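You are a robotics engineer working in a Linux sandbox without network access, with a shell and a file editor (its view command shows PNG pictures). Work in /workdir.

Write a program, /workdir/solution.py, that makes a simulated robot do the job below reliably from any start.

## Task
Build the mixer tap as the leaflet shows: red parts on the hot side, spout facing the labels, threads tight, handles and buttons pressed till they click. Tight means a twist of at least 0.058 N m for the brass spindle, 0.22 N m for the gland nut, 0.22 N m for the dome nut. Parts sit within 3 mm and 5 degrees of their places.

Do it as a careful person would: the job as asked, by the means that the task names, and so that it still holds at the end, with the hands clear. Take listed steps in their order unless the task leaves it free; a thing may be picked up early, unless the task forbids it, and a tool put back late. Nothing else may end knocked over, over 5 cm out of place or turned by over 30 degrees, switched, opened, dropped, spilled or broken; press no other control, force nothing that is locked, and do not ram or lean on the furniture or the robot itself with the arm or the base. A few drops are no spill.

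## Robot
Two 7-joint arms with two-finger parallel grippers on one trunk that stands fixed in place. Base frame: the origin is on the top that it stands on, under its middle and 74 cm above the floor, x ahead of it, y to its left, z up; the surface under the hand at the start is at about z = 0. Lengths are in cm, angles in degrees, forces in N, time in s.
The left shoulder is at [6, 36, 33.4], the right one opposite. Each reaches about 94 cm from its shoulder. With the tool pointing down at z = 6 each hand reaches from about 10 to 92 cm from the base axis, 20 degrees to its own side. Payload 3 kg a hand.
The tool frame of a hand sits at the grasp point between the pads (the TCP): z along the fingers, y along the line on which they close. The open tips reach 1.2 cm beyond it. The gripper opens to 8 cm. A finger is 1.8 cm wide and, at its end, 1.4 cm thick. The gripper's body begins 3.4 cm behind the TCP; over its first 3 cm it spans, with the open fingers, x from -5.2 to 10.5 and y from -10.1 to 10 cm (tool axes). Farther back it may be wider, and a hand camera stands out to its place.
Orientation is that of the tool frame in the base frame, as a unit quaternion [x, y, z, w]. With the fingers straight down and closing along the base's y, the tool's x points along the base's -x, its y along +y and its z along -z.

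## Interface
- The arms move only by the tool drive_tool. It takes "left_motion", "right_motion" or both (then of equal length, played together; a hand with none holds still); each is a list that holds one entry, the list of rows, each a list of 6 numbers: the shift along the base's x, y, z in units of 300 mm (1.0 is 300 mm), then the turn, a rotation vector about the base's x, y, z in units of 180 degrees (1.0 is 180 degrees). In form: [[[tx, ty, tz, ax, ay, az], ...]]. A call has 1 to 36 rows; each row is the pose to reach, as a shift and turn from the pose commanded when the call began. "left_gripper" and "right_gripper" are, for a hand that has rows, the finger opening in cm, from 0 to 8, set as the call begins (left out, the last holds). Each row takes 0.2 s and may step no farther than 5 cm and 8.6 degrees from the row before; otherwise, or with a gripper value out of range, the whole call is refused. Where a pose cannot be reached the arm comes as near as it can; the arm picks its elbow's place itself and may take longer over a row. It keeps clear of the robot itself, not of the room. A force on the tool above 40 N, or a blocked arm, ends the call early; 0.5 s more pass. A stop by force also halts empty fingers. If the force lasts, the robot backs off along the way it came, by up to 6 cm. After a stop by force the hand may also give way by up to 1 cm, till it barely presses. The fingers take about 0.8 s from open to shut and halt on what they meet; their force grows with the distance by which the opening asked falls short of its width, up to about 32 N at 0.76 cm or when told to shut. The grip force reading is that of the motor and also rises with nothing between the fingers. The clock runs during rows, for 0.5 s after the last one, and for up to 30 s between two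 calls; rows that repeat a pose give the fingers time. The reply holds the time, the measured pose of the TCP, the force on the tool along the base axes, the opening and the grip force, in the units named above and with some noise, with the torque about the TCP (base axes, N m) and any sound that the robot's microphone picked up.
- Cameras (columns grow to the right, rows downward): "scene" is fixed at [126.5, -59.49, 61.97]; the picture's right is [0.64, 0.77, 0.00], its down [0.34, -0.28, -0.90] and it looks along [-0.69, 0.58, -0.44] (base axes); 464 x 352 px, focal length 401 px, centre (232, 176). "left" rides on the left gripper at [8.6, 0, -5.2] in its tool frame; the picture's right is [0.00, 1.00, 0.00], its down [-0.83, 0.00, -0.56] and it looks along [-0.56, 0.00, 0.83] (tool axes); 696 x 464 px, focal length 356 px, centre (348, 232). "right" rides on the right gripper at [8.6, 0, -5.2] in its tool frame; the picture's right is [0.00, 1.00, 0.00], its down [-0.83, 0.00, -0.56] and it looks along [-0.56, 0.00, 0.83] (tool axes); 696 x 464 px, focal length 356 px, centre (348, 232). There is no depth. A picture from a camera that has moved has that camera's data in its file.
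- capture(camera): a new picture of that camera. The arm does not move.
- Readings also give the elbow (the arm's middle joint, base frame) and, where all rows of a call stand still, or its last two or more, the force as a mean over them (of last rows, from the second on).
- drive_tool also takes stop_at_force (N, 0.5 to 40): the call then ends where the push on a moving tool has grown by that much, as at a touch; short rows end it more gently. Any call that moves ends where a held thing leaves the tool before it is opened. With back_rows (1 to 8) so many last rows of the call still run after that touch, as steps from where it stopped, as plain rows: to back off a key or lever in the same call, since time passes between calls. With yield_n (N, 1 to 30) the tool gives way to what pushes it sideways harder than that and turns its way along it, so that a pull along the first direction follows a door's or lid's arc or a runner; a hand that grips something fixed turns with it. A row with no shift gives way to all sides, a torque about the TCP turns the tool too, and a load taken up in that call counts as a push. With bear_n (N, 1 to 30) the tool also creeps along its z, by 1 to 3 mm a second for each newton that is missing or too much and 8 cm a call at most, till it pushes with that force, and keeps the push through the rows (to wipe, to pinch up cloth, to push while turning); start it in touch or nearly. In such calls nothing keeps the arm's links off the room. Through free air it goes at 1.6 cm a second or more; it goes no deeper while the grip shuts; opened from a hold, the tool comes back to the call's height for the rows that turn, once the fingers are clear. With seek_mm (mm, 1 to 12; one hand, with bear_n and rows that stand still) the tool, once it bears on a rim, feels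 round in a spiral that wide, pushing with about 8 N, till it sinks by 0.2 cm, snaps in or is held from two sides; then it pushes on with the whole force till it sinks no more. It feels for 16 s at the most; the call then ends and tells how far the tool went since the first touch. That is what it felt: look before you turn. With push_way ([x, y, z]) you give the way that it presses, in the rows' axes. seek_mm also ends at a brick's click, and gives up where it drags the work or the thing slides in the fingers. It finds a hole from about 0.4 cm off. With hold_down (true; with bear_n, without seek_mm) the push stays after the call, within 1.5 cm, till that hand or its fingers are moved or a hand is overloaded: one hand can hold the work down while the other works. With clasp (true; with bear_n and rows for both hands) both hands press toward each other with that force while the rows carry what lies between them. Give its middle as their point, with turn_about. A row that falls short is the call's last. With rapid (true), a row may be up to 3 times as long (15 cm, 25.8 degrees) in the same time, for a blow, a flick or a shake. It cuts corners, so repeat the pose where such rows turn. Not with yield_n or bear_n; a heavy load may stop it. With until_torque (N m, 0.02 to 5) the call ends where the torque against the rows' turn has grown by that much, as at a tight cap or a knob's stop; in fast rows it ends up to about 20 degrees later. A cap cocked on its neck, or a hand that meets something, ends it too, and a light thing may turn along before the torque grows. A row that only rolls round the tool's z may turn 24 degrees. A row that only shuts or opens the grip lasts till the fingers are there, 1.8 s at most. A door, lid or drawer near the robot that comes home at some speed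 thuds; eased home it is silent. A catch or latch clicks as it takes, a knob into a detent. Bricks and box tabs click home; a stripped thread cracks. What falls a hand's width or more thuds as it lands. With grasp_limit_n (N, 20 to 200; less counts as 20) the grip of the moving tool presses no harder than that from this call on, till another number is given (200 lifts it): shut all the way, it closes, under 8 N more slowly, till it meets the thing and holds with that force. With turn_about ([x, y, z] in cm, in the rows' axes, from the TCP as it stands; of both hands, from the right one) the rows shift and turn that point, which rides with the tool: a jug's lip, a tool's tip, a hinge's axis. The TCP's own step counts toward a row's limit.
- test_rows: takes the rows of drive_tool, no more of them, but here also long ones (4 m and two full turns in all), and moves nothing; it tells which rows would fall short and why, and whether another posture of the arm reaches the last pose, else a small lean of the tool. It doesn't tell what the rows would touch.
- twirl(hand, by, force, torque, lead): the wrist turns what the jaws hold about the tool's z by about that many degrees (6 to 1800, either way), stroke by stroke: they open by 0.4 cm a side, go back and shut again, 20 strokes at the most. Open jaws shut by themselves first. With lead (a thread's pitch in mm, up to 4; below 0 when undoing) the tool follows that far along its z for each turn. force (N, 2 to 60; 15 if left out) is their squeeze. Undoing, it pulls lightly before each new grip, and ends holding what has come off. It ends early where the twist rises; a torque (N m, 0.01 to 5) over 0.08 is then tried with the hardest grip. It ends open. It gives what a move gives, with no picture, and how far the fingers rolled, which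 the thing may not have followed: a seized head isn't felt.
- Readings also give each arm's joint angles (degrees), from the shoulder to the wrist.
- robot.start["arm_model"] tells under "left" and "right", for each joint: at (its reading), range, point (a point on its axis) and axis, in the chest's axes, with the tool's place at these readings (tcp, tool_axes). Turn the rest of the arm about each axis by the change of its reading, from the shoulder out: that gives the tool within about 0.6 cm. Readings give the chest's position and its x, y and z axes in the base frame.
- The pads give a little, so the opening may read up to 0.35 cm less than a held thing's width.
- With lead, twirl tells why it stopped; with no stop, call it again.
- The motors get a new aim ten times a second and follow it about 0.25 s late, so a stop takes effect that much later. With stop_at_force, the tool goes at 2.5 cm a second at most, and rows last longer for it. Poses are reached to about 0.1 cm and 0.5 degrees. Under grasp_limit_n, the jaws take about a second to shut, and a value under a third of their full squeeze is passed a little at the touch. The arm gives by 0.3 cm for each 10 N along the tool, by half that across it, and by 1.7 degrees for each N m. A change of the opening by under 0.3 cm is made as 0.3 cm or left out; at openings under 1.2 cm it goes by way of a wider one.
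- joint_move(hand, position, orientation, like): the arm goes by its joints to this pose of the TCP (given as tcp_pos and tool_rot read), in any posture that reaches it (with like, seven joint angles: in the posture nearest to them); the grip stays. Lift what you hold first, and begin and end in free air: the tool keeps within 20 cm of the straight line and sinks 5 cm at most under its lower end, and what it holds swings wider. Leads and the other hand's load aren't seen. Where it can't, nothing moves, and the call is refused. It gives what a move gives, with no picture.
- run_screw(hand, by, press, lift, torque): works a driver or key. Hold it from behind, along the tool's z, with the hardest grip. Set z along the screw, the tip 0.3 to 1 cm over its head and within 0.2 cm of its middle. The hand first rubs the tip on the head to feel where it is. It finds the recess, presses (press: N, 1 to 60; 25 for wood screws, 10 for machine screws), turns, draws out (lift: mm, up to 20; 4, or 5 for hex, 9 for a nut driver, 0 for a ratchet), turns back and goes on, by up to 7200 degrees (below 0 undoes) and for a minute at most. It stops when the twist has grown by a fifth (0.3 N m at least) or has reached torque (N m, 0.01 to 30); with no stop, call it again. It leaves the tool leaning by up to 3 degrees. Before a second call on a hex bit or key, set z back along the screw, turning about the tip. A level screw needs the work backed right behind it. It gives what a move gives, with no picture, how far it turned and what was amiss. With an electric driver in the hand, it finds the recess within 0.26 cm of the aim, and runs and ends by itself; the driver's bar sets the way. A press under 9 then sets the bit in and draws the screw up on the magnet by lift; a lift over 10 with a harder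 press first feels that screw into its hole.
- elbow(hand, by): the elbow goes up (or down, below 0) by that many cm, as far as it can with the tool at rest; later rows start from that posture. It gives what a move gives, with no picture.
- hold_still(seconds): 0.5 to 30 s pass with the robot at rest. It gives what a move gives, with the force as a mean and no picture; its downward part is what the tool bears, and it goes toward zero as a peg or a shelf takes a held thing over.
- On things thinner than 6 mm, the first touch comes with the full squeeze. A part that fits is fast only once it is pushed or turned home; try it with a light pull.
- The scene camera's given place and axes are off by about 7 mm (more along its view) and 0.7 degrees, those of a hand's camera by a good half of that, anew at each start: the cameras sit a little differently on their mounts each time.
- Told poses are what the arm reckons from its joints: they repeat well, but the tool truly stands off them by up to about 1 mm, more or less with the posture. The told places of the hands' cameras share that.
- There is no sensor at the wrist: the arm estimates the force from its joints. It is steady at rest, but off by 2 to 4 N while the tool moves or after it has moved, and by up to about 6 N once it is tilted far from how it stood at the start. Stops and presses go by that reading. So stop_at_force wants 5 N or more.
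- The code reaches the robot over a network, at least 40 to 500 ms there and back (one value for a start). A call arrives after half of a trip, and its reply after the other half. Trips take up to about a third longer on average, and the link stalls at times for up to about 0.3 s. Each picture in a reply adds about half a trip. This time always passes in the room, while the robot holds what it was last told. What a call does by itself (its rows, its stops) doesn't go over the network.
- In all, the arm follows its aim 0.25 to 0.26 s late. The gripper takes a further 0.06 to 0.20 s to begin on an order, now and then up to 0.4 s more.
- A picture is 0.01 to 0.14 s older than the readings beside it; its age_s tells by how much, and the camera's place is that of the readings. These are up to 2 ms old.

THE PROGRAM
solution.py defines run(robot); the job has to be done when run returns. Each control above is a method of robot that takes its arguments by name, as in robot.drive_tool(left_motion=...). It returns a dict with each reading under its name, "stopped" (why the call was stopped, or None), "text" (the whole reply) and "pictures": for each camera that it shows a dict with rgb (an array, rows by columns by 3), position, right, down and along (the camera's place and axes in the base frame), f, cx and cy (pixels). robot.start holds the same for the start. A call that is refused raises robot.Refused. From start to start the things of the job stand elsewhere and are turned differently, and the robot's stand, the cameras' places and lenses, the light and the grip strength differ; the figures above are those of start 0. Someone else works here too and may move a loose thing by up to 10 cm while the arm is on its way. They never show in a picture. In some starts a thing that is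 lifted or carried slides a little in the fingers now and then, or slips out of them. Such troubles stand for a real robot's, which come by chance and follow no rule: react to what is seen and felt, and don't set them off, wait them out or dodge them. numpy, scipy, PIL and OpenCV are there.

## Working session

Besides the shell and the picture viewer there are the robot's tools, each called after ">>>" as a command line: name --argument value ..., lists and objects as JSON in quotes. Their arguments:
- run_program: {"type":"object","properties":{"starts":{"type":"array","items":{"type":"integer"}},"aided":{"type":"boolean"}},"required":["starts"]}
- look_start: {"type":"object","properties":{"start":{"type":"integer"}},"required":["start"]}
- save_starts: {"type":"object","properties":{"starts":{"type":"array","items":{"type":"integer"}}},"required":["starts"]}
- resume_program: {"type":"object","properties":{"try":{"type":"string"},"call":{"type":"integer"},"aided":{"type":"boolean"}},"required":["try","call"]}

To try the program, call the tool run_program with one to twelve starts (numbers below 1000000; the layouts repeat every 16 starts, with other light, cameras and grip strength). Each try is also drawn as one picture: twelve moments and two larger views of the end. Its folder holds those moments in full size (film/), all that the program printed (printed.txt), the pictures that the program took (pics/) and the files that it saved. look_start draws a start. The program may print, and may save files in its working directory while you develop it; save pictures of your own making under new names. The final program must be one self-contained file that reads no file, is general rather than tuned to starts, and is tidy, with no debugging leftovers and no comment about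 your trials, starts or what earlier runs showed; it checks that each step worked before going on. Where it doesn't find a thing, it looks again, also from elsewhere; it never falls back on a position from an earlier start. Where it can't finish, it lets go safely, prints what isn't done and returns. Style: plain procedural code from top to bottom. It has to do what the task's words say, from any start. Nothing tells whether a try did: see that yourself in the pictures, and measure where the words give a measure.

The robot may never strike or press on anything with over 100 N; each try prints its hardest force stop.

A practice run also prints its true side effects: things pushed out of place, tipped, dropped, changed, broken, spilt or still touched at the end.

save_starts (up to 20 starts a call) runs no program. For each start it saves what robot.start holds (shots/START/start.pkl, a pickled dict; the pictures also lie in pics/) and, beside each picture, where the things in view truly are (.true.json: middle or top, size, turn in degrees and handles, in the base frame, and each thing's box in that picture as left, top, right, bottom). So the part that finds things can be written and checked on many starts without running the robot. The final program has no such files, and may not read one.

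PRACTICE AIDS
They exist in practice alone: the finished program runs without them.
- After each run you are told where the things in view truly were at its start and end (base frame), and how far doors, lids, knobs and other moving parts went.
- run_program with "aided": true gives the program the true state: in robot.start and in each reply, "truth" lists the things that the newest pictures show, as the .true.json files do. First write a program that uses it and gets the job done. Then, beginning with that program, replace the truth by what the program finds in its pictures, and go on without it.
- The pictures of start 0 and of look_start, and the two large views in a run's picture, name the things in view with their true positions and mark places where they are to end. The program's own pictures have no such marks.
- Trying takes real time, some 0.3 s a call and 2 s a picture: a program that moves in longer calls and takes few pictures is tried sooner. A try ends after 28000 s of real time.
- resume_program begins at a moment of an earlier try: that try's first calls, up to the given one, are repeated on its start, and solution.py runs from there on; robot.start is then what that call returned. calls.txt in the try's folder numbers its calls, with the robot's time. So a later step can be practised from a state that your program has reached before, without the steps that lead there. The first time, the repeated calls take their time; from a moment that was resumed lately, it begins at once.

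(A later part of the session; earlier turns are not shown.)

```bash
cd /workdir && cat src/g_handle.py src/h_steps.py
```

```text
# ---------------------------------------------------------------- handling parts

def grasps(hand, part):
    """Ways to take the part, as (cost, p, R, width, what to do next): fit it, pass it on, or shift it elsewhere."""
    kind, spec = part["kind"], KINDS[part["kind"]]
    foot, axis, across = part["p"], part["R"][:, 2], 2 * spec["radius"]
    ground = RIM if part["state"] == "felt" and spec["width"] < 3 else height_at(fixture_map(), middle(part))
    tilt, ways = angle(axis, UP), []
    yaws = [(abs(yaw) / 120, yaw) for yaw in range(-180, 180, 15)]
    if kind == "spout":
        yaws = [(cost, heading(part["R"][:, 0]) + off * SIDE[hand]) for cost, off in ((0, -90), (4, 90))]
    if tilt < 42:
        p = foot + axis * max(spec["grip"], ground + TIP + 0.05 - foot[2])
        then = "fit" if tilt < 10 and part["state"] == "loose" else "shift"
        for cost, yaw in yaws:
            ways.append((cost, p, swing(UP, axis) @ down(yaw), spec["width"], then))
            ways.append((cost + 9, p + axis * 0.2, swing(UP, axis) @ down(yaw, 20), spec["width"], "shift"))
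    elif tilt > 138:
        p = foot + axis * min(0.3, max(spec["height"] - 1.75, -0.5))
        ways = [(cost, p, swing(UP, -axis) @ down(yaw), across, "pass") for cost, yaw in yaws]
    else:
        slim = spec["height"] > 3 * spec["radius"]
        holds = [(share, spin) for share in (0.13, 0.05, 0.25, 0.45, 0.7, 0.85) for spin in (0, 180) if slim]
        holds += [(1, 0), (1, 180)] if kind == "spout" else [(0.5, spin) for spin in (0, 90, 180, 270)]
        for share, spin in holds:
            for lean in (-20, 0, 20):
                p, R = foot + axis * spec["height"] * share, down(heading(axis) + spin, lean)
                p[2] = max(p[2], ground + 0.1 + TIP * -R[2, 2] + 0.9 * abs(R[2, 0]))
                ready = slim and not spin and spec["height"] * share < spec["grip"] - 2.4
                cost = abs(share - 0.13) * 3 + abs(lean) / 15 + 9 * (not ready) if slim else lean / 15 + 6 * (not spin)
                width = spec["height"] if spin % 180 else across
                ways.append((cost + 8 * bool(spin % 180), p, R, width, "pass" if ready else "shift"))
    return ways


def best_grasp(hand, part, *without):
    ways, chart = grasps(hand, part), obstacle_map(part, *without)
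    costs = np.array([cost + strain(hand, p, R) + np.linalg.norm(p[:2] - SHOULDER * [1, SIDE[hand]]) / 10
                      for cost, p, R, _, _ in ways])
    for width in {way[3] for way in ways}:
        points, alike = hand_points(width + 1.1), [k for k, way in enumerate(ways) if way[3] == width]
        costs[alike] += np.maximum(*(crowding(chart, points, [(ways[k][1] - ways[k][2][:, 2] * back, ways[k][2])
                                                              for k in alike]) for back in (0, 3)))
    return (costs.min(), *ways[costs.argmin()][1:])


def hindrance(part):
    """The loose part that leaves the fingers no room beside this one, if there is such a one."""
    def cost(*without):
        return min(best_grasp(hand, part, *without)[0] for hand in SIDE)
    if cost() < 26:
        return None
    near = [other for other in parts if other is not part and other["state"] == "loose"
            and "perch" not in KINDS[other["kind"]] and np.linalg.norm(bulk(other) - middle(part), axis=1).min() < 7]
    return min((other for other in near if cost(other) < cost() - 12), key=cost, default=None)


def advance(robot, hand, p, step=0.25, force=6):
    """Moves on to p till something firmly stops the hand; gives the distance left."""
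    for _ in range(4):
        start = tcp(hand)
        if move(robot, hand, p, step=step, stop_at_force=force) or np.linalg.norm(tcp(hand) - start) < 0.12:
            break
    return np.linalg.norm(tcp(hand) - p)


def seize(robot, hand, part, foot, R):
    """Shuts the jaws on the part at this pose and notes how it sits in the hand; False if they find nothing."""
    spec, opening = KINDS[part["kind"]], gap(hand)
    shut = spec.get("shut", 0)
    width = jaws(robot, hand, shut, spec["squeeze"])
    if not shut + 0.2 < width < opening - 0.3:
        return False
    p, R = (foot - tcp(hand)) @ tool(hand), tool(hand).T @ R
    centre = (p + R[:, 2] * spec["height"] / 2) * [1, 0, 1]
    if abs(R[1, 2]) < 0.7:
        R = swing(R[:, 2], R[:, 2] * [1, 0, 1]) @ R
    part.update(state=hand, width=shut or width, p=centre - R[:, 2] * spec["height"] / 2, R=R)
    return True


def let_go(robot, hand):
    """Opens the jaws a little; the part stays where it is."""
    part = held(hand)
    if part:
        part.update(state="loose", p=tcp(hand) + tool(hand) @ part["p"], R=tool(hand) @ part["R"])
    jaws(robot, hand, gap(hand) + 1.2)


def check_grip(hand):
    part = held(hand)
    if part and abs(gap(hand) - part["width"]) > min(0.45, part["width"] / 2):
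        raise Trouble("the %s slipped in the fingers" % part["kind"])


def pick(robot, hand, part):
    """Takes the part up; tells what to do with it next."""
    _, p, R, width, then = best_grasp(hand, part)
    spec, foot, axis = KINDS[part["kind"]], part["p"], part["R"][:, 2]
    lift = foot[2] - height_at(fixture_map(), foot)
    to_ground = 0.3 * (spec["height"] < 1 and lift < 0.4)
    travel(robot, hand, p - R[:, 2] * 3, R, width + 1.1)
    if advance(robot, hand, p + R[:, 2] * to_ground, step=0.4) > 0.7 + to_ground:
        bumps.extend(tcp(hand) + R @ [0, side * (gap(hand) / 2 + 0.7), TIP] for side in (1, -1))
        raise Trouble("the fingers met something beside the %s" % part["kind"])
    if now["stopped"]:
        shift(robot, hand, -R[:, 2] * 0.08)
    if not seize(robot, hand, part, foot, part["R"]):
        part["state"] = "loose"
        raise Trouble("the jaws missed the %s" % part["kind"])
    if then == "fit" and abs(gap(hand) - width) > 0.35:
        raise Trouble("the %s sits badly in the jaws" % part["kind"])
    if advance(robot, hand, aim[hand][0] + (axis if then == "fit" else UP) * 2.4, step=0.4, force=15) > 0.6:
        let_go(robot, hand)
        raise Trouble("the %s did not come free" % part["kind"])
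    if axis[2] > 0.9 and abs(lift - spec.get("perch", np.inf)) < 0.4:
        stands.append(foot + UP * 1.2)
    check_grip(hand)
    return then


def set_down(robot, hand):
    """Puts the held part on a free place of the mat: upright if the hand can lean that far, else as it may rest."""
    part = held(hand)
    tilts = {lean: angle(down(0, lean) @ part["R"][:, 2], UP) for lean in range(-20, 51, 5)}
    lean = min(tilts, key=tilts.get)
    if tilts[lean] > 35:
        lean = min(tilts, key=lambda lean: min(abs(tilts[lean] - 95), 180 - tilts[lean]) + abs(lean) / 2)
    place, R = free_place(hand, lean)
    travel(robot, hand, place + UP * 2, R)
    advance(robot, hand, place - UP * 0.3)
    let_go(robot, hand)
    shift(robot, hand, UP * 4)
    if tilts[lean] <= 35:
        part["R"] = swing(part["R"][:, 2], UP) @ part["R"]
    part["p"][2] = MAT + depth_below(part["kind"], part["R"])


def hand_over(robot, giver):
    """Passes a part that is held by its side or foot to the other hand, which takes it by its top."""
    part, taker, side = held(giver), OTHER[giver], SIDE[giver]
    spec = KINDS[part["kind"]]
    by_foot = part["R"][2, 2] > 0.7
    G = down(-90 * side, -90 if by_foot else -45)
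    G = swing(G @ part["R"][:, 2], [0, -side, 0 if by_foot else 1]) @ G
    T = down(90 * side, -90) @ turn(UP, -90 * side) if by_foot else down(90 * side, -45)
    travel(robot, giver, np.array([57.0, 3 * side, 33 if by_foot else 27]), G)
    check_grip(giver)
    foot, R = tcp(giver) + tool(giver) @ part["p"], tool(giver) @ part["R"]
    p, T = foot + R[:, 2] * spec["grip"], swing(T[:, 2], -R[:, 2]) @ T
    travel(robot, taker, p + R[:, 2] * 12, T, spec["width"] + 1.6)
    move(robot, taker, p + R[:, 2] * 3)
    taken = advance(robot, taker, p, step=0.4, force=8) < 0.4 and seize(robot, taker, part, foot, R)
    loser = giver if taken else taker
    jaws(robot, loser, 2 * spec["radius"] + 1.5)
    shift(robot, loser, -aim[loser][1][:, 2] * 10, step=2.5)
    park(robot, loser)
    if not taken:
        raise Trouble("the other hand missed the %s" % part["kind"])
    check_grip(taker)
    return taker


def take(robot, part):
    """Takes the part up with the handier hand, after a close look; gives that hand and what to do next."""
    choices = {hand: best_grasp(hand, part) for hand in SIDE}
    hand = min(SIDE, key=lambda hand: choices[hand][0])
    park(robot, OTHER[hand])
    if part["state"] == "loose" and not locate(robot, hand, part, heading(-choices[hand][2][:, 0])):
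        forget(part)
        search(robot, part["kind"], pieces_of(part))
        return hand, "look"
    if best_grasp(OTHER[hand], part)[0] < best_grasp(hand, part)[0] - 8:
        return hand, "look"
    return hand, pick(robot, hand, part)


def fetch(robot, kind, site):
    """Gets a part of this kind into a hand, held by its top; gives that hand."""
    place = on_body("right", SITES[site])
    for _ in range(7):
        if not loose(kind):
            search(robot, kind)
        part = min(loose(kind), key=lambda part: np.linalg.norm(part["p"] - place))
        neighbour = hindrance(part)
        hand, then = take(robot, neighbour or part)
        if then in ("fit", "pass") and not neighbour:
            return hand if then == "fit" else hand_over(robot, hand)
        if held(hand):
            set_down(robot, hand)
    raise Trouble("no %s could be taken up" % kind)


def free_hands(robot):
    """After a mishap: puts down what a hand still holds, and lifts both hands clear."""
    for hand in SIDE:
        resync(hand)
        part = held(hand)
        if part and gap(hand) > 0.1:
            part["width"] = gap(hand)
            park(robot, OTHER[hand])
            set_down(robot, hand)
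        elif part:
            forget(part)
        elif aim[hand][0][2] < 18:
            let_go(robot, hand)
            shift(robot, hand, -aim[hand][1][:, 2] * 4, step=1)


# ---------------------------------------------------------------- fitting parts

def foot_height(hand):
    return (tcp(hand) + tool(hand) @ held(hand)["p"] - body[hand][0])[2]


def stack_height(site):
    return height_at(widened(obstacle_map(), 0.5), on_body("right", SITES[site]))


def over_site(hand, site, height):
    """The tool's pose that holds its part upright over the site, with its foot at this height."""
    part = held(hand)
    front = heading(body[hand][1][:, 0])
    R = down(front - 45 * SIDE[hand] * (part["kind"] == "seal"))
    R = swing(R @ part["R"][:, 2], UP) @ R
    place = on_body(hand, SITES[site] + UP * height)
    if part["kind"] == "spout":
        R = turn(UP, front - heading(R @ part["R"][:, 0])) @ R
        R = min((turn(UP, off) @ R for off in (0, 15, -15, 30, -30, 45, -45)), key=lambda R: strain(hand, place, R))
    return place - R @ part["p"], R


def insert(robot, hand, site):
    """Lowers the held part into or onto its site, feeling for the way in where it catches."""
    part = held(hand)
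    spec = KINDS[part["kind"]]
    hover = stack_height(site) + 1.2
    for _ in range(3):
        travel(robot, hand, *over_site(hand, site, hover))
        check_grip(hand)
        move(robot, hand, *over_site(hand, site, hover - 0.4))
        p = over_site(hand, site, spec["seat"] - 0.3)[0]
        if spec["width"] < 3.4:
            p[2] = max(p[2], RIM + TIP + 0.3)
        advance(robot, hand, p)
        if foot_height(hand) > spec["entered"]:
            play(robot, {hand: [aim[hand]] * 3}, bear_n=9, seek_mm=3)
            resync(hand)
        check_grip(hand)
        if foot_height(hand) < spec["entered"]:
            return
    raise Trouble("the %s does not go in" % part["kind"])


def press(robot, hand, way, force):
    """Pushes straight down, slowly, till the push has grown to this force."""
    goal = aim[hand][0] - UP * (way + 0.035 * force)
    poses = route(hand, [(goal, None)], max(0.1, (way + 0.035 * force) / 19.5))
    if play(robot, {hand: poses}, stop_at_force=force):
        shift(robot, hand, UP * max(0, tcp(hand)[2] - goal[2]))


def feel_top(robot, hand, part, site, least=-0.25):
    """Lets go of the part at the site and lays the fingertips on it; gives how far it stands above its seat."""
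    if held(hand):
        let_go(robot, hand)
    spec = KINDS[part["kind"]]
    place, R = on_body(hand, SITES[site] + UP * TIP), down(heading(-aim[hand][1][:, 0]))
    top = spec["seat"] + spec["height"]
    above = place + UP * max(top + 2, stack_height(site) + 1)
    shift(robot, hand, UP * max(0, above[2] - aim[hand][0][2]), step=2.5)
    move(robot, hand, above, R, spec["probe"], grasp_limit_n=200)
    jaws(robot, hand, spec["probe"])
    advance(robot, hand, place + UP * (top - 0.1 if part["kind"] == "seal" else top - 0.5), step=0.4)
    excess = tcp(hand)[2] - place[2] - top
    if excess < least:
        forget(part)
        raise Trouble("the %s is not at its site" % part["kind"])
    part.update(state="felt", p=on_body("right", SITES[site] + UP * (spec["seat"] + excess)),
                R=turn(UP, heading(part["R"][:, 0])))
    return excess


def twirl(robot, hand, **how):
    """Turns the part; True if that ended at the torque asked for."""
    note(robot.twirl(hand=hand, force=30, **how))
    resync(hand)
    return "rose to the torque" in now["text"]


def straddle(robot, hand, part, site, excess):
    """Brings the open jaws squarely round the part that stands at the site."""
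    spec = KINDS[part["kind"]]
    if held(hand):
        let_go(robot, hand)
    else:
        shift(robot, hand, UP * 0.3)
    jaws(robot, hand, spec["width"] + 1.2)
    p = on_body(hand, SITES[site] + UP * (spec["seat"] + spec["grip"] + excess))
    move(robot, hand, p, down(heading(-aim[hand][1][:, 0])), step=0.5, stop_at_force=10)


def screw_home(robot, hand, part, site):
    """Runs the entered part down its thread and tightens it; True if it then is tight on its seat."""
    spec = KINDS[part["kind"]]
    lead, turns, snug, tight = spec["thread"]
    excess = foot_height(hand) - spec["seat"] if held(hand) else feel_top(robot, hand, part, site)
    off_centre = np.linalg.norm((tcp(hand) - on_body(hand, SITES[site]))[:2])
    square = angle(aim[hand][1][:, 2], -UP) < 2.5 and off_centre < 0.12
    for _ in range(4):
        if not (held(hand) and square):
            straddle(robot, hand, part, site, excess)
        lowest = aim[hand][0][2] - excess - 0.25
        firm = False
        for _ in range(int(turns) + 3):
            firm = twirl(robot, hand, by=400, torque=snug, lead=lead)
            if firm or aim[hand][0][2] < lowest or "nothing" in now["text"]:
                break
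        if "nothing" not in now["text"]:
            firm = twirl(robot, hand, by=60, torque=tight) or firm or twirl(robot, hand, by=60, torque=0.88 * snug)
        before, excess = excess, feel_top(robot, hand, part, site)
        if firm and excess < 0.2:
            return True
        if excess > max(before, lead * turns / 10) - 0.15:
            return False
    return False


def click_home(robot, hand, part, site):
    """Presses the entered part till it clicks; True if it then is on its seat."""
    spec = KINDS[part["kind"]]
    if held(hand):
        press(robot, hand, foot_height(hand) - spec["seat"], 30)
    excess = feel_top(robot, hand, part, site)
    for _ in range(2):
        if not heard and excess < spec["entered"] - spec["seat"]:
            press(robot, hand, excess, 33)
            excess = feel_top(robot, hand, part, site)
    return excess < (0.25 if heard else 0.1)


def slide_home(robot, hand, part, site):
    """Twists the seal over the post's shoulder and pushes it down; True if it reached the post's foot."""
    spec = KINDS["seal"]
    excess = feel_top(robot, hand, part, site, least=0.3)
    if excess > spec["entered"] - spec["seat"]:
        return False
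    seated = on_body(hand, SITES[site] + UP * (spec["seat"] + spec["height"] + TIP))
    yaws = heading(body[hand][1][:, 0]) - SIDE[hand] * np.linspace(45, 135, 16)
    for _ in range(6):
        if excess > 3:
            play(robot, {hand: [(aim[hand][0], down(yaw)) for yaw in yaws]}, bear_n=9)
            resync(hand)
            yaws = yaws[::-1]
        excess = tcp(hand)[2] - seated[2] + 0.4
        move(robot, hand, seated + UP * excess, down(yaws[0]))
        press(robot, hand, excess, 28)
        excess = tcp(hand)[2] - seated[2]
        part["p"][2] = spec["seat"] + excess
        if excess < 0.25:
            break
    return excess < 0.4


def fit_part(robot, kind, site):
    hand = fetch(robot, kind, site)
    part, spec = held(hand), KINDS[kind]
    heard.clear()
    try:
        insert(robot, hand, site)
    except Trouble:
        # What slips out right over its site may have fallen into place.
        if gap(hand) > 0.1 or np.linalg.norm((tcp(hand) - on_body(hand, SITES[site]))[:2]) > 1:
            raise
        if feel_top(robot, hand, part, site, least=-0.1) > spec["entered"] - spec["seat"]:
            raise
    if "thread" in spec:
        done = screw_home(robot, hand, part, site)
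    elif kind == "handle" or "button" in kind:
        done = click_home(robot, hand, part, site)
    elif kind == "seal":
        done = slide_home(robot, hand, part, site)
    else:
        if kind == "spout" and held(hand):
            press(robot, hand, foot_height(hand) - spec["seat"], 15)
        done = feel_top(robot, hand, part, site) < 0.2
    shift(robot, hand, UP * 2, step=1)
    if not done:
        raise Trouble("the %s is not on its seat" % kind)
    part["state"] = "fitted"
    bumps.clear()


def spout_heading(robot, hand):
    """Looks how far the spout is turned away from the labels, anticlockwise."""
    part = next(part for part in parts if part["kind"] == "spout")
    shape, front = KINDS["spout"]["shape"], heading(body[hand][1][:, 0])
    p = on_body(hand, UP * KINDS["spout"]["seat"])
    views = close_views(robot, hand, part, front - 90 * SIDE[hand])
    R = max((turn(UP, front + off) for off in np.arange(-90, 90, 1.5)),
            key=lambda R: match(views, shape, None, p, R, np.zeros((1, 3)))[0][0])
    tube = heading(fit(views, shape, p, R, [0.03, 0.03, 0.03, 0.3, 1, 2], p)[1][:, 0])
    part["R"] = turn(UP, tube)
    return wrap(tube - front)


def nearer_hand(robot):
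    """The hand that is nearer to the tap; the other one makes room."""
    hand = min(SIDE, key=lambda hand: abs(aim[hand][0][1] - body[hand][0][1]))
    park(robot, OTHER[hand])
    return hand


def aim_spout(robot, wanted=1.0):
    """Swivels the spout till it faces the labels, with an allowance for the nut dragging it clockwise."""
    hand = nearer_hand(robot)
    p, front = on_body(hand, UP * KINDS["spout"]["seat"]), heading(body[hand][1][:, 0])
    for tolerance in (0.8, 1, 1.3, 2, 3):
        off = spout_heading(robot, hand)
        if abs(off - wanted) < tolerance:
            return
        yaws = front + np.linspace(off, wanted, int(abs(off - wanted) / 2) + 4)
        arc = [(p + turn(UP, yaw) @ [8, 0, 3], down(yaw)) for yaw in yaws]
        travel(robot, hand, arc[0][0] + UP * 3, arc[0][1], 3)
        advance(robot, hand, arc[0][0], step=0.4)
        jaws(robot, hand, 0, 20)
        play(robot, {hand: arc}, stop_at_force=12)
        let_go(robot, hand)
        shift(robot, hand, UP * 3, step=1)
    raise Trouble("the spout does not face the labels")


def check_spout(robot):
    """If tightening has dragged the spout round, slackens the nut, aims the spout anew and tightens again."""
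    hand, nut = nearer_hand(robot), next(part for part in parts if part["kind"] == "dome nut")
    above = on_body(hand, UP * (POST + 5)), down(heading(body[hand][1][:, 0]))
    wanted = 1.0
    for tolerance in (2.4, 2.6, 4.5):
        if nut["state"] != "fitted":
            travel(robot, hand, *above)
            if not screw_home(robot, hand, nut, "post"):
                raise Trouble("the dome nut is not on its seat")
            nut["state"] = "fitted"
            shift(robot, hand, UP * 2, step=1)
        off = spout_heading(robot, hand)
        if abs(off) < tolerance:
            return
        travel(robot, hand, *above)
        straddle(robot, hand, nut, "post", 0)
        nut["state"] = "felt"
        twirl(robot, hand, by=-90)
        jaws(robot, hand, KINDS["dome nut"]["width"] + 1.2)
        shift(robot, hand, UP * 3, step=1)
        wanted = np.clip(wanted - off, -2, 6)
        aim_spout(robot, wanted)
    raise Trouble("the spout does not face the labels")


def persist(robot, step, *args):
    """Does a step, and after a mishap tidies up and does it again."""
    for attempt in range(8):
        try:
            if attempt:
                free_hands(robot)
            return step(robot, *args)
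        except (Trouble, robot.Refused) as trouble:
            last = trouble
            if "to be seen" in str(trouble):
                break
    raise Trouble(last)


def withdraw(robot):
    free_hands(robot)
    for hand in SIDE:
        park(robot, hand)


def run(robot):
    add_shapes()
    note(robot.start)
    todo = list(STEPS)
    try:
        get_bearings(robot)
        while todo:
            persist(robot, fit_part, *todo[0])
            if todo[0][0] in ("spout", "dome nut"):
                persist(robot, aim_spout if todo[0][0] == "spout" else check_spout)
            todo.pop(0)
    except (Trouble, robot.Refused) as trouble:
        print("Stopped: %s. Not done: %s." % (trouble, ", ".join("%s (%s)" % step for step in todo)))
    try:
        if body:
            persist(robot, withdraw)
    except Trouble as trouble:
        print("The hands are not back in their places: %s." % trouble)
```

```bash
cd /workdir && cat dev/wrap.py dev/drop.py dev/L.py dev/ed.py dev/off.py dev/x1.py dev/X.sh; ls; ls dev; df -h . | tail -1
```

```text
# ================= development wrapper (not part of the program)
import time as _time, pickle as _pickle, traceback as _tb, functools as _ft
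_L = []; _M = dict(n=0, truth={}, views=[], depth=0)
_NAME = {'swivel spout':'spout','fluted handle':'handle','gland nut':'gland nut','spout seal':'seal','dome nut':'dome nut','brass spindle':'spindle','red jumper valve':'red valve','black jumper valve':'black valve','brass washer':'washer','cone packing':'packing','red index button':'red button','blue index button':'blue button'}
def _log(*a):
    _L.append(' '.join(x if isinstance(x, str) else np.array2string(np.asarray(x, float), precision=2, suppress_small=True, separator=',', max_line_width=999) for x in a))
def _save():
    open('log.txt', 'w').write('\n'.join(_L) + '\n'); _pickle.dump(_M['views'], open('views.pkl', 'wb'))
class _Robot:
    def __init__(s, r): s.r = r; s.start = r.start; s.Refused = r.Refused
    def __getattr__(s, name):
        def call(**kw):
            r = getattr(s.r, name)(**kw); _M['n'] += 1
            t = r.get('truth')
            if t: _M['truth'] = t['things'] if isinstance(t, dict) else t
            if name != 'capture':
                hs = [h for h in SIDE if h + '_motion' in kw or kw.get('hand') == h]
                opts = ' '.join('%s=%s' % (k, round(v, 3) if isinstance(v, float) else v) for k, v in kw.items() if 'motion' not in k and k != 'hand')
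                extra = ' | '.join(l[:130] for l in r['text'].split('\n') if not l.startswith(('t:', 'left_', 'right_', 'chest', 'left joints', 'right joints', 'stops so far')))
                h = hs[0] if hs else 'left'
                R = Rotation.from_quat(r[h + '_tool_rot']).as_matrix()
                _log('    #%d t%.0f' % (_M['n'], r['t']), name[:5], '+'.join(x[0] for x in hs), opts, r[h + '_tcp_pos'], 'yaw %.0f lean %.0f' % (heading(-(swing(R[:, 2], -UP) @ R)[:, 0]), angle(R[:, 2], -UP)), 'F', np.round(r[h + '_force']), 'gap %.2f' % r[h + '_finger_gap'], extra)
            return r
        return call
def _true(kind, c):
    d = [(np.linalg.norm(np.subtract(q['centre'], c)), q) for q in _M['truth'] if _NAME.get(q['name']) == kind and 'centre' in q]
    if not d: return ''
    q = min(d, key=lambda x: x[0])[1]
    return 'TRUE-mine %s tilt %s' % (np.round(np.subtract(q['centre'], c), 2).tolist(), q.get('tilt'))
def _desc(part):
    p, R = part['p'], part['R']
    if part['state'] in SIDE: p, R = tcp(part['state']) + tool(part['state']) @ p, tool(part['state']) @ R
    c = p + R @ ([6.4, 0, 1.6] if part['kind'] == 'spout' else [0, 0, KINDS[part['kind']]['height'] / 2])
    return '%s %s tilt %.0f hd %.0f sc %.2f %s' % (part['kind'], np.round(p, 2).tolist(), angle(R[:, 2], UP), heading(R[:, 0 if part['kind'] == 'spout' else 2]), part['score'], _true(part['kind'], c))
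def _wrap(name, after):
    f = globals()[name]
    @_ft.wraps(f)
    def g(*a, **k):
        try: r = f(*a, **k)
        except Trouble as e:
            if name in ('fit_part', 'aim_spout', 'check_spout', 'free_hands', 'get_bearings'): _log('!! TROUBLE', name, str(e)); print('t%.0f #%d TROUBLE' % (now['t'], _M['n']), e); _save()
            raise
        after(r, *a, **k); return r
    globals()[name] = g
def _copy(): return [dict(p) for p in parts]
_wrap('look', lambda r, robot, hand, d: _M['views'].append(dict(n=_M['n'], hand=hand, d=d, gap=gap(hand), bias=dict(bias), mounts=dict(mounts), body=dict(body), leaflet=dict(leaflet), parts=_copy(), truth=_M['truth'])))
_wrap('calibrate', lambda r, hand, *a: _log('CAL', hand, str(r), body[hand][0], Rotation.from_matrix(body[hand][1]).as_rotvec(degrees=True), mounts[hand]))
_wrap('find_leaflet', lambda r, *a: _log('LEAFLET', str(r), leaflet['foot'], heading(leaflet['R'][:, 0])))
_wrap('find_parts', lambda r, *a: [_log('FOUND', _desc(p).split(' TRUE')[0]) for p in parts if p['state'] == 'loose'] + [_log('SCORES', ' '.join('%s%.2f' % (p['kind'][:3], p['score']) for p in parts if p['state'] == 'loose'), 'MISSING', str([k for k in KINDS if missing(k)]), 'cpu %.0f' % _time.process_time())])
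_wrap('locate', lambda r, robot, hand, part, yaw: _log('  LOCATE #%d' % _M['n'], str(r), _desc(part)))
def _inhand(r, robot, hand, *a):
    import sys
    if held(hand) and sys._getframe(2).f_code.co_name in ('insert', 'hand_over'):
        look(robot, hand, 11); _log('  INHAND #%d' % _M['n'], 0, held(hand)['p'], held(hand)['R'][:, 2], _desc(held(hand)))
_wrap('travel', _inhand)
_wrap('pick', lambda r, robot, hand, part: _log('  PICK', hand, r, 'cost %.0f' % _M['cost'], 'gap %.2f' % gap(hand), part['p'], part['R'][:, 2]))
_wrap('insert', lambda r, robot, hand, site: _log('  IN', held(hand)['kind'], 'foot %.2f' % foot_height(hand)))
_wrap('feel_top', lambda r, robot, hand, part, site, **k: _log('  FEEL', part['kind'], hand, '%.2f' % r))
_wrap('fit_part', lambda r, robot, kind, site: (_log('DONE', kind, site, 't%.0f #%d cpu %.0f' % (now['t'], _M['n'], _time.process_time())), _save()))
_wrap('spout_heading', lambda r, robot, hand: _log('SPOUT #%d %.2f' % (_M['n'], r), str([(q['centre'], q['yaw']) for q in _M['truth'] if q['name'] == 'swivel spout'])))
_wrap('hindrance', lambda r, part: r and _log('  HINDRANCE', r['kind'], 'for', part['kind']))
_wrap('set_down', lambda r, robot, hand: _log('  SETDOWN #%d' % _M['n'], tcp(hand)))
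_wrap('best_grasp', lambda r, hand, part, *a: _M.update(cost=r[0]))
_wrap('check_spout', lambda r, robot: None)
_run = run
def run(robot):
    t0 = _time.time()
    try: _run(_Robot(robot))
    except Exception: _log(_tb.format_exc()); print(_tb.format_exc()[-900:])
    print('end t%.0f calls %d cpu %.0f real %.0f fitted %d' % (now['t'], _M['n'], _time.process_time(), _time.time() - t0, sum(p['state'] == 'fitted' for p in parts)))
    _save()


# ================= development: lets parts fall on purpose, to practise picking them up again
_D = dict(rng=None, due=None)
_plain = _Robot.__getattr__
def _getattr(s, name):
    call = _plain(s, name)
    if name != 'drive_tool': return call
    def drive(**kw):
        hand = next((h for h in SIDE if h + '_motion' in kw and held(h)), None)
        if not hand or _D['due'] is None or 'stop_at_force' in kw or 'bear_n' in kw: return call(**kw)
        rows = np.array(kw[hand + '_motion'][0]); way = np.cumsum(np.linalg.norm(np.diff(np.vstack([[0] * 3, rows[:, :3]]), axis=0), axis=1)) * 30
        if way[-1] < _D['due'] or len(rows) < 2:
            _D['due'] -= way[-1] if len(rows) > 1 else 0; return call(**kw)
        k = int(np.argmax(way >= _D['due'])); _D['due'] = None
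        call(**{hand + '_motion': [rows[:k + 1].tolist()]})
        rest = [[*(r[:3] - rows[k, :3]), *((Rotation.from_rotvec(r[3:] * np.pi) * Rotation.from_rotvec(rows[k, 3:] * np.pi).inv()).as_rotvec() / np.pi)] for r in rows[min(k + 1, len(rows) - 1):k + 3]]
        r = call(**{hand + '_motion': [rest], hand + '_gripper': min(8, gap(hand) + 1.0)})
        _log('  DROP #%d' % _M['n'], held(hand)['kind'], r[hand + '_tcp_pos'])
        r = dict(call(**{hand + '_motion': [[[0] * 6]], hand + '_gripper': KINDS[held(hand)['kind']].get('shut', 0)}))
        r['stopped'] = 'the held thing left the tool'
        return r
    return drive
_Robot.__getattr__ = _getattr
_persist, _dead = persist, set()
def persist(robot, step, *args):
    if _D['rng'] is None: _D['rng'] = np.random.default_rng(int(robot.start['pictures']['scene']['rgb'].sum()))
    site = args[1] if args else 'post'
    if step is not withdraw and site in _dead: return
    _D['due'] = _D['rng'].uniform(1, 42) if args and _D['rng'].random() < P_DROP * (1.8 if site == 'post' else 1) else None
    try: return _persist(robot, step, *args)
    except Trouble as e:
        _log('!! GAVE UP', str(args), str(e)); print('GAVE UP', args, e); _dead.add(site); _D['due'] = None
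        try: free_hands(robot)
        except Trouble: pass
P_DROP = 0.35

_heading = spout_heading
def spout_heading(robot, hand):
    import sys
    off = _heading(robot, hand)
    if sys._getframe(1).f_code.co_name == 'check_spout' and not _D.get('faked'):
        _D['faked'] = True
        if _D['rng'].random() < 0.4: _log('FAKE drag'); return -2.45
    return off
"""L.py RUN [from to]: high-level lines, or all lines between two call numbers"""
import sys,re,glob
f=glob.glob('/workdir/runs/'+sys.argv[1].replace('_','_start')+'/log.txt')[0]
a,b=(int(sys.argv[2]),int(sys.argv[3])) if len(sys.argv)>3 else (None,None)
n=0
for l in open(f):
    l=l.rstrip(); m=re.match(r'    #(\d+) ',l)
    if m: n=int(m.group(1))
    if a is None and (m or l.startswith('FOUND')): continue
    if a is not None and not a<=n<=b: continue
    l=re.sub(r'stopped in row (\d+) \(\w+ hand\): the force on the tool changed.*',r'STOP\1',l)
    l=re.sub(r'(left|right)_gripper','g',l).replace('grasp_limit_n=200 ','').replace('grasp_limit_n','lim').replace('stop_at_force','saf').replace('drive ','').replace('-0.,','0,').replace('-0.]','0]').replace('.,',',').replace('.]',']').replace('fingers rolled: ','rolled ').replace('stopped: the twist at the wrist rose to the torque asked for','TORQUE').replace('TRUE-mine','T-m')
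    l=re.sub(r'\s*,\s*',',',l); l=re.sub(r' +',' ',l).replace('[ ','[').replace(' ]',']').replace(' yaw ',' y').replace(' lean ',' l').replace(' F [',' F[').replace(' gap ',' gap')
    print(l.strip()[:200])
def sub(f,old,new,count=1):
    f='/workdir/src/'+f; s=open(f).read(); assert old in s,(f,old); open(f,'w').write(s.replace(old,new) if count==0 else s.replace(old,new,count))
def between(f,a,b,new):
    f='/workdir/src/'+f; s=open(f).read(); i=s.index(a); j=s.index(b,i) if b else len(s); open(f,'w').write(s[:i]+new+s[j:])
A,B,C,D,E,F,G,H='a_head.py b_motion.py c_vision.py d_scene.py e_clear.py f_look.py g_handle.py h_steps.py'.split()
"""offline access to the program"""
import sys,glob,pickle,time,os
sys.path.insert(0,'/workdir/dev')
src=''.join(open(f).read() for f in sorted(glob.glob('/workdir/src/[a-z]_*.py')))
exec(compile(src,'prog','exec'))
np.set_printoptions(suppress=True,linewidth=200,precision=2)
from data import truth_of,things
add_shapes()
def load(f): return pickle.load(open(f,'rb'))
def begin(folder):
    s=load(folder+'/start.pkl'); note(s); parts.clear(); body.clear(); leaflet.clear()
    for h in SIDE:
        p,R=camera_pose(s['pictures'][h]); bias[h]=p-tcp(h); mounts[h]=np.zeros(6)
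def V(f,h,d):
    x=load(f); note(x['r']); return view_of(h,x['pic'],d)
def draw(v,items,centre=None,scale=3,half=60):
    cs=project(v,np.asarray(centre if centre is not None else items[0][1]+items[0][2][:,2])).round()
    M=np.array([[scale,0,-(cs[0]-half)*scale],[0,scale,-(cs[1]-half)*scale]],float)
    im=cv2.warpAffine((255*(v['rgb'][:,:,::-1]*(.6+.4*v['free'][...,None])/255)**.8).astype(np.uint8),M,(int(2*half*scale),)*2,flags=cv2.INTER_CUBIC)
    for shape,p,R in items:
        for u in seen_contour(v,shape,p,R,2)[1]:
            u=M@[*u,1]; cv2.circle(im,(int(round(u[0]*4)),int(round(u[1]*4))),4,(255,0,255),-1,shift=2)
    return im
def sheet(t,cols,out='/workdir/v/a.png'):
    t=list(t)
    while len(t)%cols: t.append(np.zeros_like(t[0]))
    cv2.imwrite(out,np.vstack([np.hstack(t[i:i+cols]) for i in range(0,len(t),cols)]))
PAL=np.array([(60,90,60),(0,0,255),(255,60,0),(0,200,255),(0,0,0),(230,230,230)],np.uint8)
NAME={'swivel spout':'spout','fluted handle':'handle','gland nut':'gland nut','spout seal':'seal','dome nut':'dome nut','brass spindle':'spindle','red jumper valve':'red valve','black jumper valve':'black valve','brass washer':'washer','cone packing':'packing','red index button':'red button','blue index button':'blue button'}
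def tmid(part):
    return part['p']+part['R']@[6.4,0,1.6] if part['kind']=='spout' else middle(part)
def nearest_truth(T,part):
    d=[(np.linalg.norm(np.subtract(q['centre'],tmid(part))),q) for q in T if NAME.get(q['name'])==part['kind']]
    return min(d,key=lambda x:x[0]) if d else (99,None)
import json
from PIL import Image
def RUN(r): return '/workdir/runs/'+r.replace('_','_start')
_meta={}
def meta(r):
    if r not in _meta: _meta[r]={m['n']:m for m in load(RUN(r)+'/views.pkl')}
    return _meta[r]
def state(r,n):
    m=meta(r)[n]
    for g in ('bias','mounts','body','leaflet'): globals()[g].clear(); globals()[g].update(m[g])
    parts[:]=[dict(p) for p in m['parts']]
    return m
def W(r,n,d=None):
    """the view of call n in run r (sets the state of that moment)"""
    m=state(r,n); h=m['hand']; f=sorted(glob.glob(RUN(r)+'/pics/*.png'),key=lambda f:int(os.path.basename(f).split('_')[0]))[3+list(meta(r)).index(n)][:-4]
    pic=json.load(open(f+'.json')); pic['rgb']=np.array(Image.open(f+'.png').convert('RGB'))
    now[h+'_finger_gap']=m['gap']; v=view_of(h,pic,d or m['d'])
    now[h+'_tcp_pos']=v['p']; now[h+'_tool_rot']=Rotation.from_matrix(v['R']).as_quat()
    return v

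def SV(r,first): 
    ns=[n for n in meta(r) if n>=first][:12]; return [W(r,n) for n in ns]
def alltruth(r,first):
    T={}
    for n in [n for n in meta(r) if n>=first][:12]:
        for q in meta(r)[n]['truth']:
            if q['name'] in NAME: T[(q['name'],tuple(np.round(q['centre'])))]=q
    return list(T.values())


LOG = []
def say(*a):
    LOG.append(' '.join(x if isinstance(x, str) else np.array2string(np.asarray(x, float), precision=2, suppress_small=True, separator=',') for x in a))
def tru(robot, name, cam):
    t = robot.capture(camera=cam)['truth']; t = t['things'] if isinstance(t, dict) else t
    return next((q for q in t if name in q['name']), None)
def st(robot, tag, h='right', see=True):
    q = tru(robot, 'seal', h) if see else None
    ex = [l for l in now['text'].split('\n') if l.startswith(('stopped', 'the right', 'heard'))]
    say(tag, 't%.0f' % now['t'], tcp(h), 'F', np.round(now[h + '_force']), 'gap %.2f g%.0f' % (gap(h), now[h + '_grasp_force']), *(['seal-tcp', np.subtract(q['centre'], tcp(h)), 'z %.1f tilt %s' % (q['centre'][2], q['tilt'])] if q else []), ' | '.join(e[:110] for e in ex))
def run(robot):
    try: go(robot)
    finally: open('log.txt', 'w').write('\n'.join(LOG) + '\n')
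def go(robot):
    add_shapes(); note(robot.start); h = 'right'
    for k in SIDE: resync(k)
    t = robot.start['truth']; t = t['things'] if isinstance(t, dict) else t
    b = next(q for q in t if 'seal' in q['name']); Y0 = b['centre'][1] + 34
    rng = np.random.default_rng(int(robot.start['pictures']['scene']['rgb'].sum()))
    move(robot, 'left', [50, 40, 35])
    s = np.array([67, Y0 - 34, 1.95])
    play(robot, {h: route(h, [(s + UP * 14, down(0)), (s + UP * 3, down(0))])}, {h: 4.6})
    def take(w, step):
        move(robot, h, s + UP * 0.55, grip=4.6, step=0.6); jaws(robot, h, w); g0 = now[h + '_grasp_force']
        n = 0
        while n < 3 and not move(robot, h, s + UP * 3.6, step=step): n += 1
        q = tru(robot, 'seal', h); d = np.subtract(q['centre'], tcp(h))
        say('w %.2f step %.1f g0 %.0f gap %.2f slide %.2f tilt %d stops %d' % (w, step, g0, gap(h), -d[2] - 0.3, q['tilt'], n))
        return d, q['tilt']
    for w, step in rng.permutation([(w, step) for w in (3.35, 3.25, 3.17) for step in (0.4, 1.0, 3.0)]):
        d, tilt = take(w, step)
        if tilt > 20 or d[2] < -1.6: return
        move(robot, h, s + UP * (0.3 - d[2]), step=0.6); jaws(robot, h, 4.6)
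    d, tilt = take(3.25, 1.0)
    shift(robot, h, UP * 12, step=3)
    P = np.array([50.53, Y0, 0])
    for S in rng.permutation([1, 2, 1, 2]):
        off = turn(UP, rng.uniform(0, 360))[:, 0] * 0.14
        say('--- S', S, 'off', off)
        move(robot, h, P + off + UP * 12.6, down(45), step=3.5)
        advance(robot, h, P + off + UP * 8.5); jaws(robot, h, 4.7)
        move(robot, h, P + UP * 12); jaws(robot, h, 2.5); st(robot, 'free')
        for yaw in (45, -45, 45):
            move(robot, h, aim[h][0] * [0, 0, 1] + P + UP * 0.5, down(yaw))
            advance(robot, h, P + UP * 10)
            if S == 1:
                play(robot, {h: [aim[h]] * 3}, bear_n=10, seek_mm=2); resync(h); st(robot, 'seek')
            else:
                rows = [(aim[h][0], down(yaw - np.sign(yaw) * a)) for a in list(range(6, 91, 6)) + [90] * 2]
                play(robot, {h: rows}, bear_n=10); resync(h); st(robot, 'twist')
            move(robot, h, P + UP * 9.0, step=0.2, stop_at_force=28); st(robot, 'push')
            if tcp(h)[2] < 10.2: break
        else: return
        z = tcp(h)[2] - 1.7
        shift(robot, h, UP * 1.2); jaws(robot, h, 4.7); move(robot, h, P + UP * (z + 0.6)); jaws(robot, h, 0)
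        move(robot, h, P + UP * 9.9, step=0.3); jaws(robot, h, 4.7); st(robot, 'pulled')
        q = tru(robot, 'seal', h)
        move(robot, h, P + UP * (q['centre'][2] + 0.2)); jaws(robot, h, 3.2)
        for _ in range(3):
            if move(robot, h, P + UP * 12.6, step=0.6): break
        q = tru(robot, 'seal', h)
        if q['centre'][2] < 11: st(robot, 'lost'); return
#!/bin/sh
for f in /workdir/runs/$1_start*/log.txt; do echo == $f | sed 's/.*runs.//; s/.log.txt//'; sed -e 's/stopped in row \([0-9]*\) ([a-z]* hand): /S\1 /; s/the force on the tool changed by as much as was asked.*//; s/; the commanded.*//; s/the right tool went since the first touch//; s/it sank and bears again.*/sank/; s/ \+/ /g; s/ t[0-9]* / /' $f | cut -c1-${2:-150}; done
__pycache__
build.sh
dev
pics
runs
shots
solution.py
src
start0
v
L.py
P.sh
S.py
X.sh
ba.py
c1.py
data.py
drop.py
e1.py
e10.py
e11.py
e12.py
e2.py
e3.py
e4.py
e5.py
e6.py
e7.py
e7h.py
e8.py
e9.py
e9h.py
ed.py
head0.py
lib0.py
m1.py
m2.py
m3.py
m4.py
mont.py
motion.py
off.py
r1.py
show.py
src_020
src_022
t1.py
t10.py
t11.py
t12.py
t13.py
t2.py
t3.py
t4.py
t5.py
t6.py
t7.py
t8.py
t9.py
v1.py
v2.py
vis0.py
wrap.py
x1.py
/dev/vda        252G  5.1G   77G   7% /
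```

```bash
cd /workdir && for s in 54 56; do echo == $s; python dev/L.py 023_$s | grep -n -i -E "dome|TROUBLE|DROP" | cut -c1-170 | head -40; done
```

```text
== 54
21:DROP #107 spindle [54.54,-6.56,23.28]
22:!! TROUBLE fit_part the spindle slipped in the fingers
52:DROP #252 packing [50.49,-16.1,13.91]
82:DROP #374 spout [69.09,-5.75,16.46]
83:!! TROUBLE fit_part the spout slipped in the fingers
93:LOCATE #438 True dome nut [72.44,9.33,1.7] tilt 157 hd 178 sc 0.95 T-m [0.35,-0.04,0.82] tilt 22
94:!! TROUBLE fit_part the left hand did not get to its place
95:LOCATE #446 True dome nut [72.44,9.31,1.68] tilt 158 hd 178 sc 0.82 T-m [0.33,-0.02,0.85] tilt 22
97:INHAND #455 0. [0.01,-0.,0.18] [0,0,1] dome nut [56.99,2.89,33.04] tilt 90 hd -90 sc 0.82 T-m [0.01,0.81,-0.03] tilt 90
98:INHAND #466 0. [0.03,0.,1.36] [0,0,-1] dome nut [50.47,-5.98,12.05] tilt 0 hd 87 sc 0.82 T-m [0.13,-0.03,-0.95] tilt 179
99:INHAND #471 0. [0.03,0.,1.36] [0,0,-1] dome nut [50.3,-6.04,11.72] tilt 0 hd -69 sc 0.82 T-m [0.09,-0.05,-0.92] tilt 180
100:INHAND #476 0. [0.03,0.,1.36] [0,0,-1] dome nut [50.4,-6.12,11.7] tilt 0 hd 43 sc 0.82 T-m [0.09,-0.08,-0.9] tilt 180
101:!! TROUBLE fit_part the dome nut does not go in
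103:LOCATE #488 True dome nut [57.21,-31.98,2.9] tilt 180 hd 74 sc 1.07 T-m [0.09,-0.02,0.0] tilt 180
105:INHAND #494 0. [-0.,-0.,-0.22] [0,0,1] dome nut [57.0,-3.22,33.01] tilt 90 hd 90 sc 1.07 T-m [0.1,-0.08,-0.0] tilt 90
106:INHAND #505 0. [0.02,0.,1.37] [0,0,-1] dome nut [50.51,-5.94,11.95] tilt 0 hd -63 sc 1.07 T-m [-0.12,0.05,-0.05] tilt 0
107:IN dome nut foot 10.86
108:FEEL dome nut left -0.03
109:DONE dome nut post t1648 #522 cpu 183
117:FEEL dome nut left 0.01
118:FEEL dome nut left 0.01
122:DROP #615 handle [50.47,-16.1,15.45]
123:!! TROUBLE fit_part the handle is not at its site
147:DROP #739 blue button [48.15,-29.42,18.12]
148:!! TROUBLE fit_part the blue button slipped in the fingers
== 56
20:!! TROUBLE fit_part the spindle slipped in the fingers
59:DROP #269 packing [50.45,4.18,14.01]
60:!! TROUBLE fit_part the packing is not at its site
65:!! TROUBLE fit_part the packing slipped in the fingers
70:!! TROUBLE fit_part the packing slipped in the fingers
73:!! TROUBLE fit_part the packing sits badly in the jaws
76:!! TROUBLE fit_part the packing sits badly in the jaws
79:!! TROUBLE fit_part the packing sits badly in the jaws
82:!! TROUBLE fit_part the packing sits badly in the jaws
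104:LOCATE #503 True dome nut [68.63,30.01,0.9] tilt 0 hd 130 sc 0.62 T-m [-0.03,0.19,-0.0] tilt 0
106:DROP #509 dome nut [59.56,12.01,14.72]
107:!! TROUBLE fit_part the dome nut slipped in the fingers
109:LOCATE #534 False dome nut [66.9,-40.01,0.9] tilt 0 hd 7 sc 0.77 T-m [-8.3,51.51,0.7] tilt 27
111:HINDRANCE red button for dome nut
113:!! TROUBLE fit_part the fingers met something beside the red button
114:HINDRANCE red button for dome nut
116:!! TROUBLE fit_part the fingers met something beside the red button
117:HINDRANCE red button for dome nut
120:!! TROUBLE fit_part the red button slipped in the fingers
121:LOCATE #589 True dome nut [58.92,11.55,1.07] tilt 28 hd -133 sc 1.07 T-m [0.2,0.2,-0.06] tilt 0
122:!! TROUBLE fit_part the fingers met something beside the dome nut
123:LOCATE #600 True dome nut [59.23,11.81,0.23] tilt 30 hd -135 sc 0.94 T-m [-0.08,-0.06,0.8] tilt 0
124:!! TROUBLE fit_part the fingers met something beside the dome nut
125:LOCATE #610 True dome nut [58.73,11.31,0.9] tilt 0 hd -86 sc 0.87 T-m [0.07,0.09,-0.0] tilt 0
127:INHAND #618 0. [-0.03,0.,1.38] [0,0,-1] dome nut [50.51,-6.08,12.06] tilt 0 hd 100 sc 0.87 T-m [-0.21,0.07,-0.46] tilt 0
128:INHAND #624 0. [-0.03,0.,1.38] [0,0,-1] dome nut [49.93,-5.97,11.62] tilt 1 hd -20 sc 0.87 T-m [-0.04,-0.02,-0.42] tilt 1
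129:INHAND #630 0. [-0.03,0.,1.38] [0,0,-1] dome nut [50.23,-5.77,11.42] tilt 0 hd 16 sc 0.87 T-m [-0.13,0.07,-0.42] tilt 1
130:!! TROUBLE fit_part the dome nut does not go in
132:LOCATE #642 True dome nut [55.92,22.48,0.9] tilt 0 hd -45 sc 0.65 T-m [0.78,-0.48,1.0] tilt 47
134:INHAND #648 0. [0.01,-0.,1.38] [0,0,-1] dome nut [50.46,-6.07,11.99] tilt 0 hd 45 sc 0.65 T-m [0.94,-0.03,1.01] tilt 47
135:IN dome nut foot 9.92
136:FEEL dome nut left 0.12
137:DONE dome nut post t1541 #662 cpu 127
139:!! TROUBLE check_spout the left hand did not get to its place
140:!! TROUBLE check_spout the left hand did not get to its place
141:!! TROUBLE check_spout the left hand did not get to its place
142:!! TROUBLE check_spout the left hand did not get to its place
143:!! TROUBLE check_spout the left hand did not get to its place
144:!! TROUBLE check_spout the left hand did not get to its place
145:!! TROUBLE check_spout the left hand did not get to its place
```

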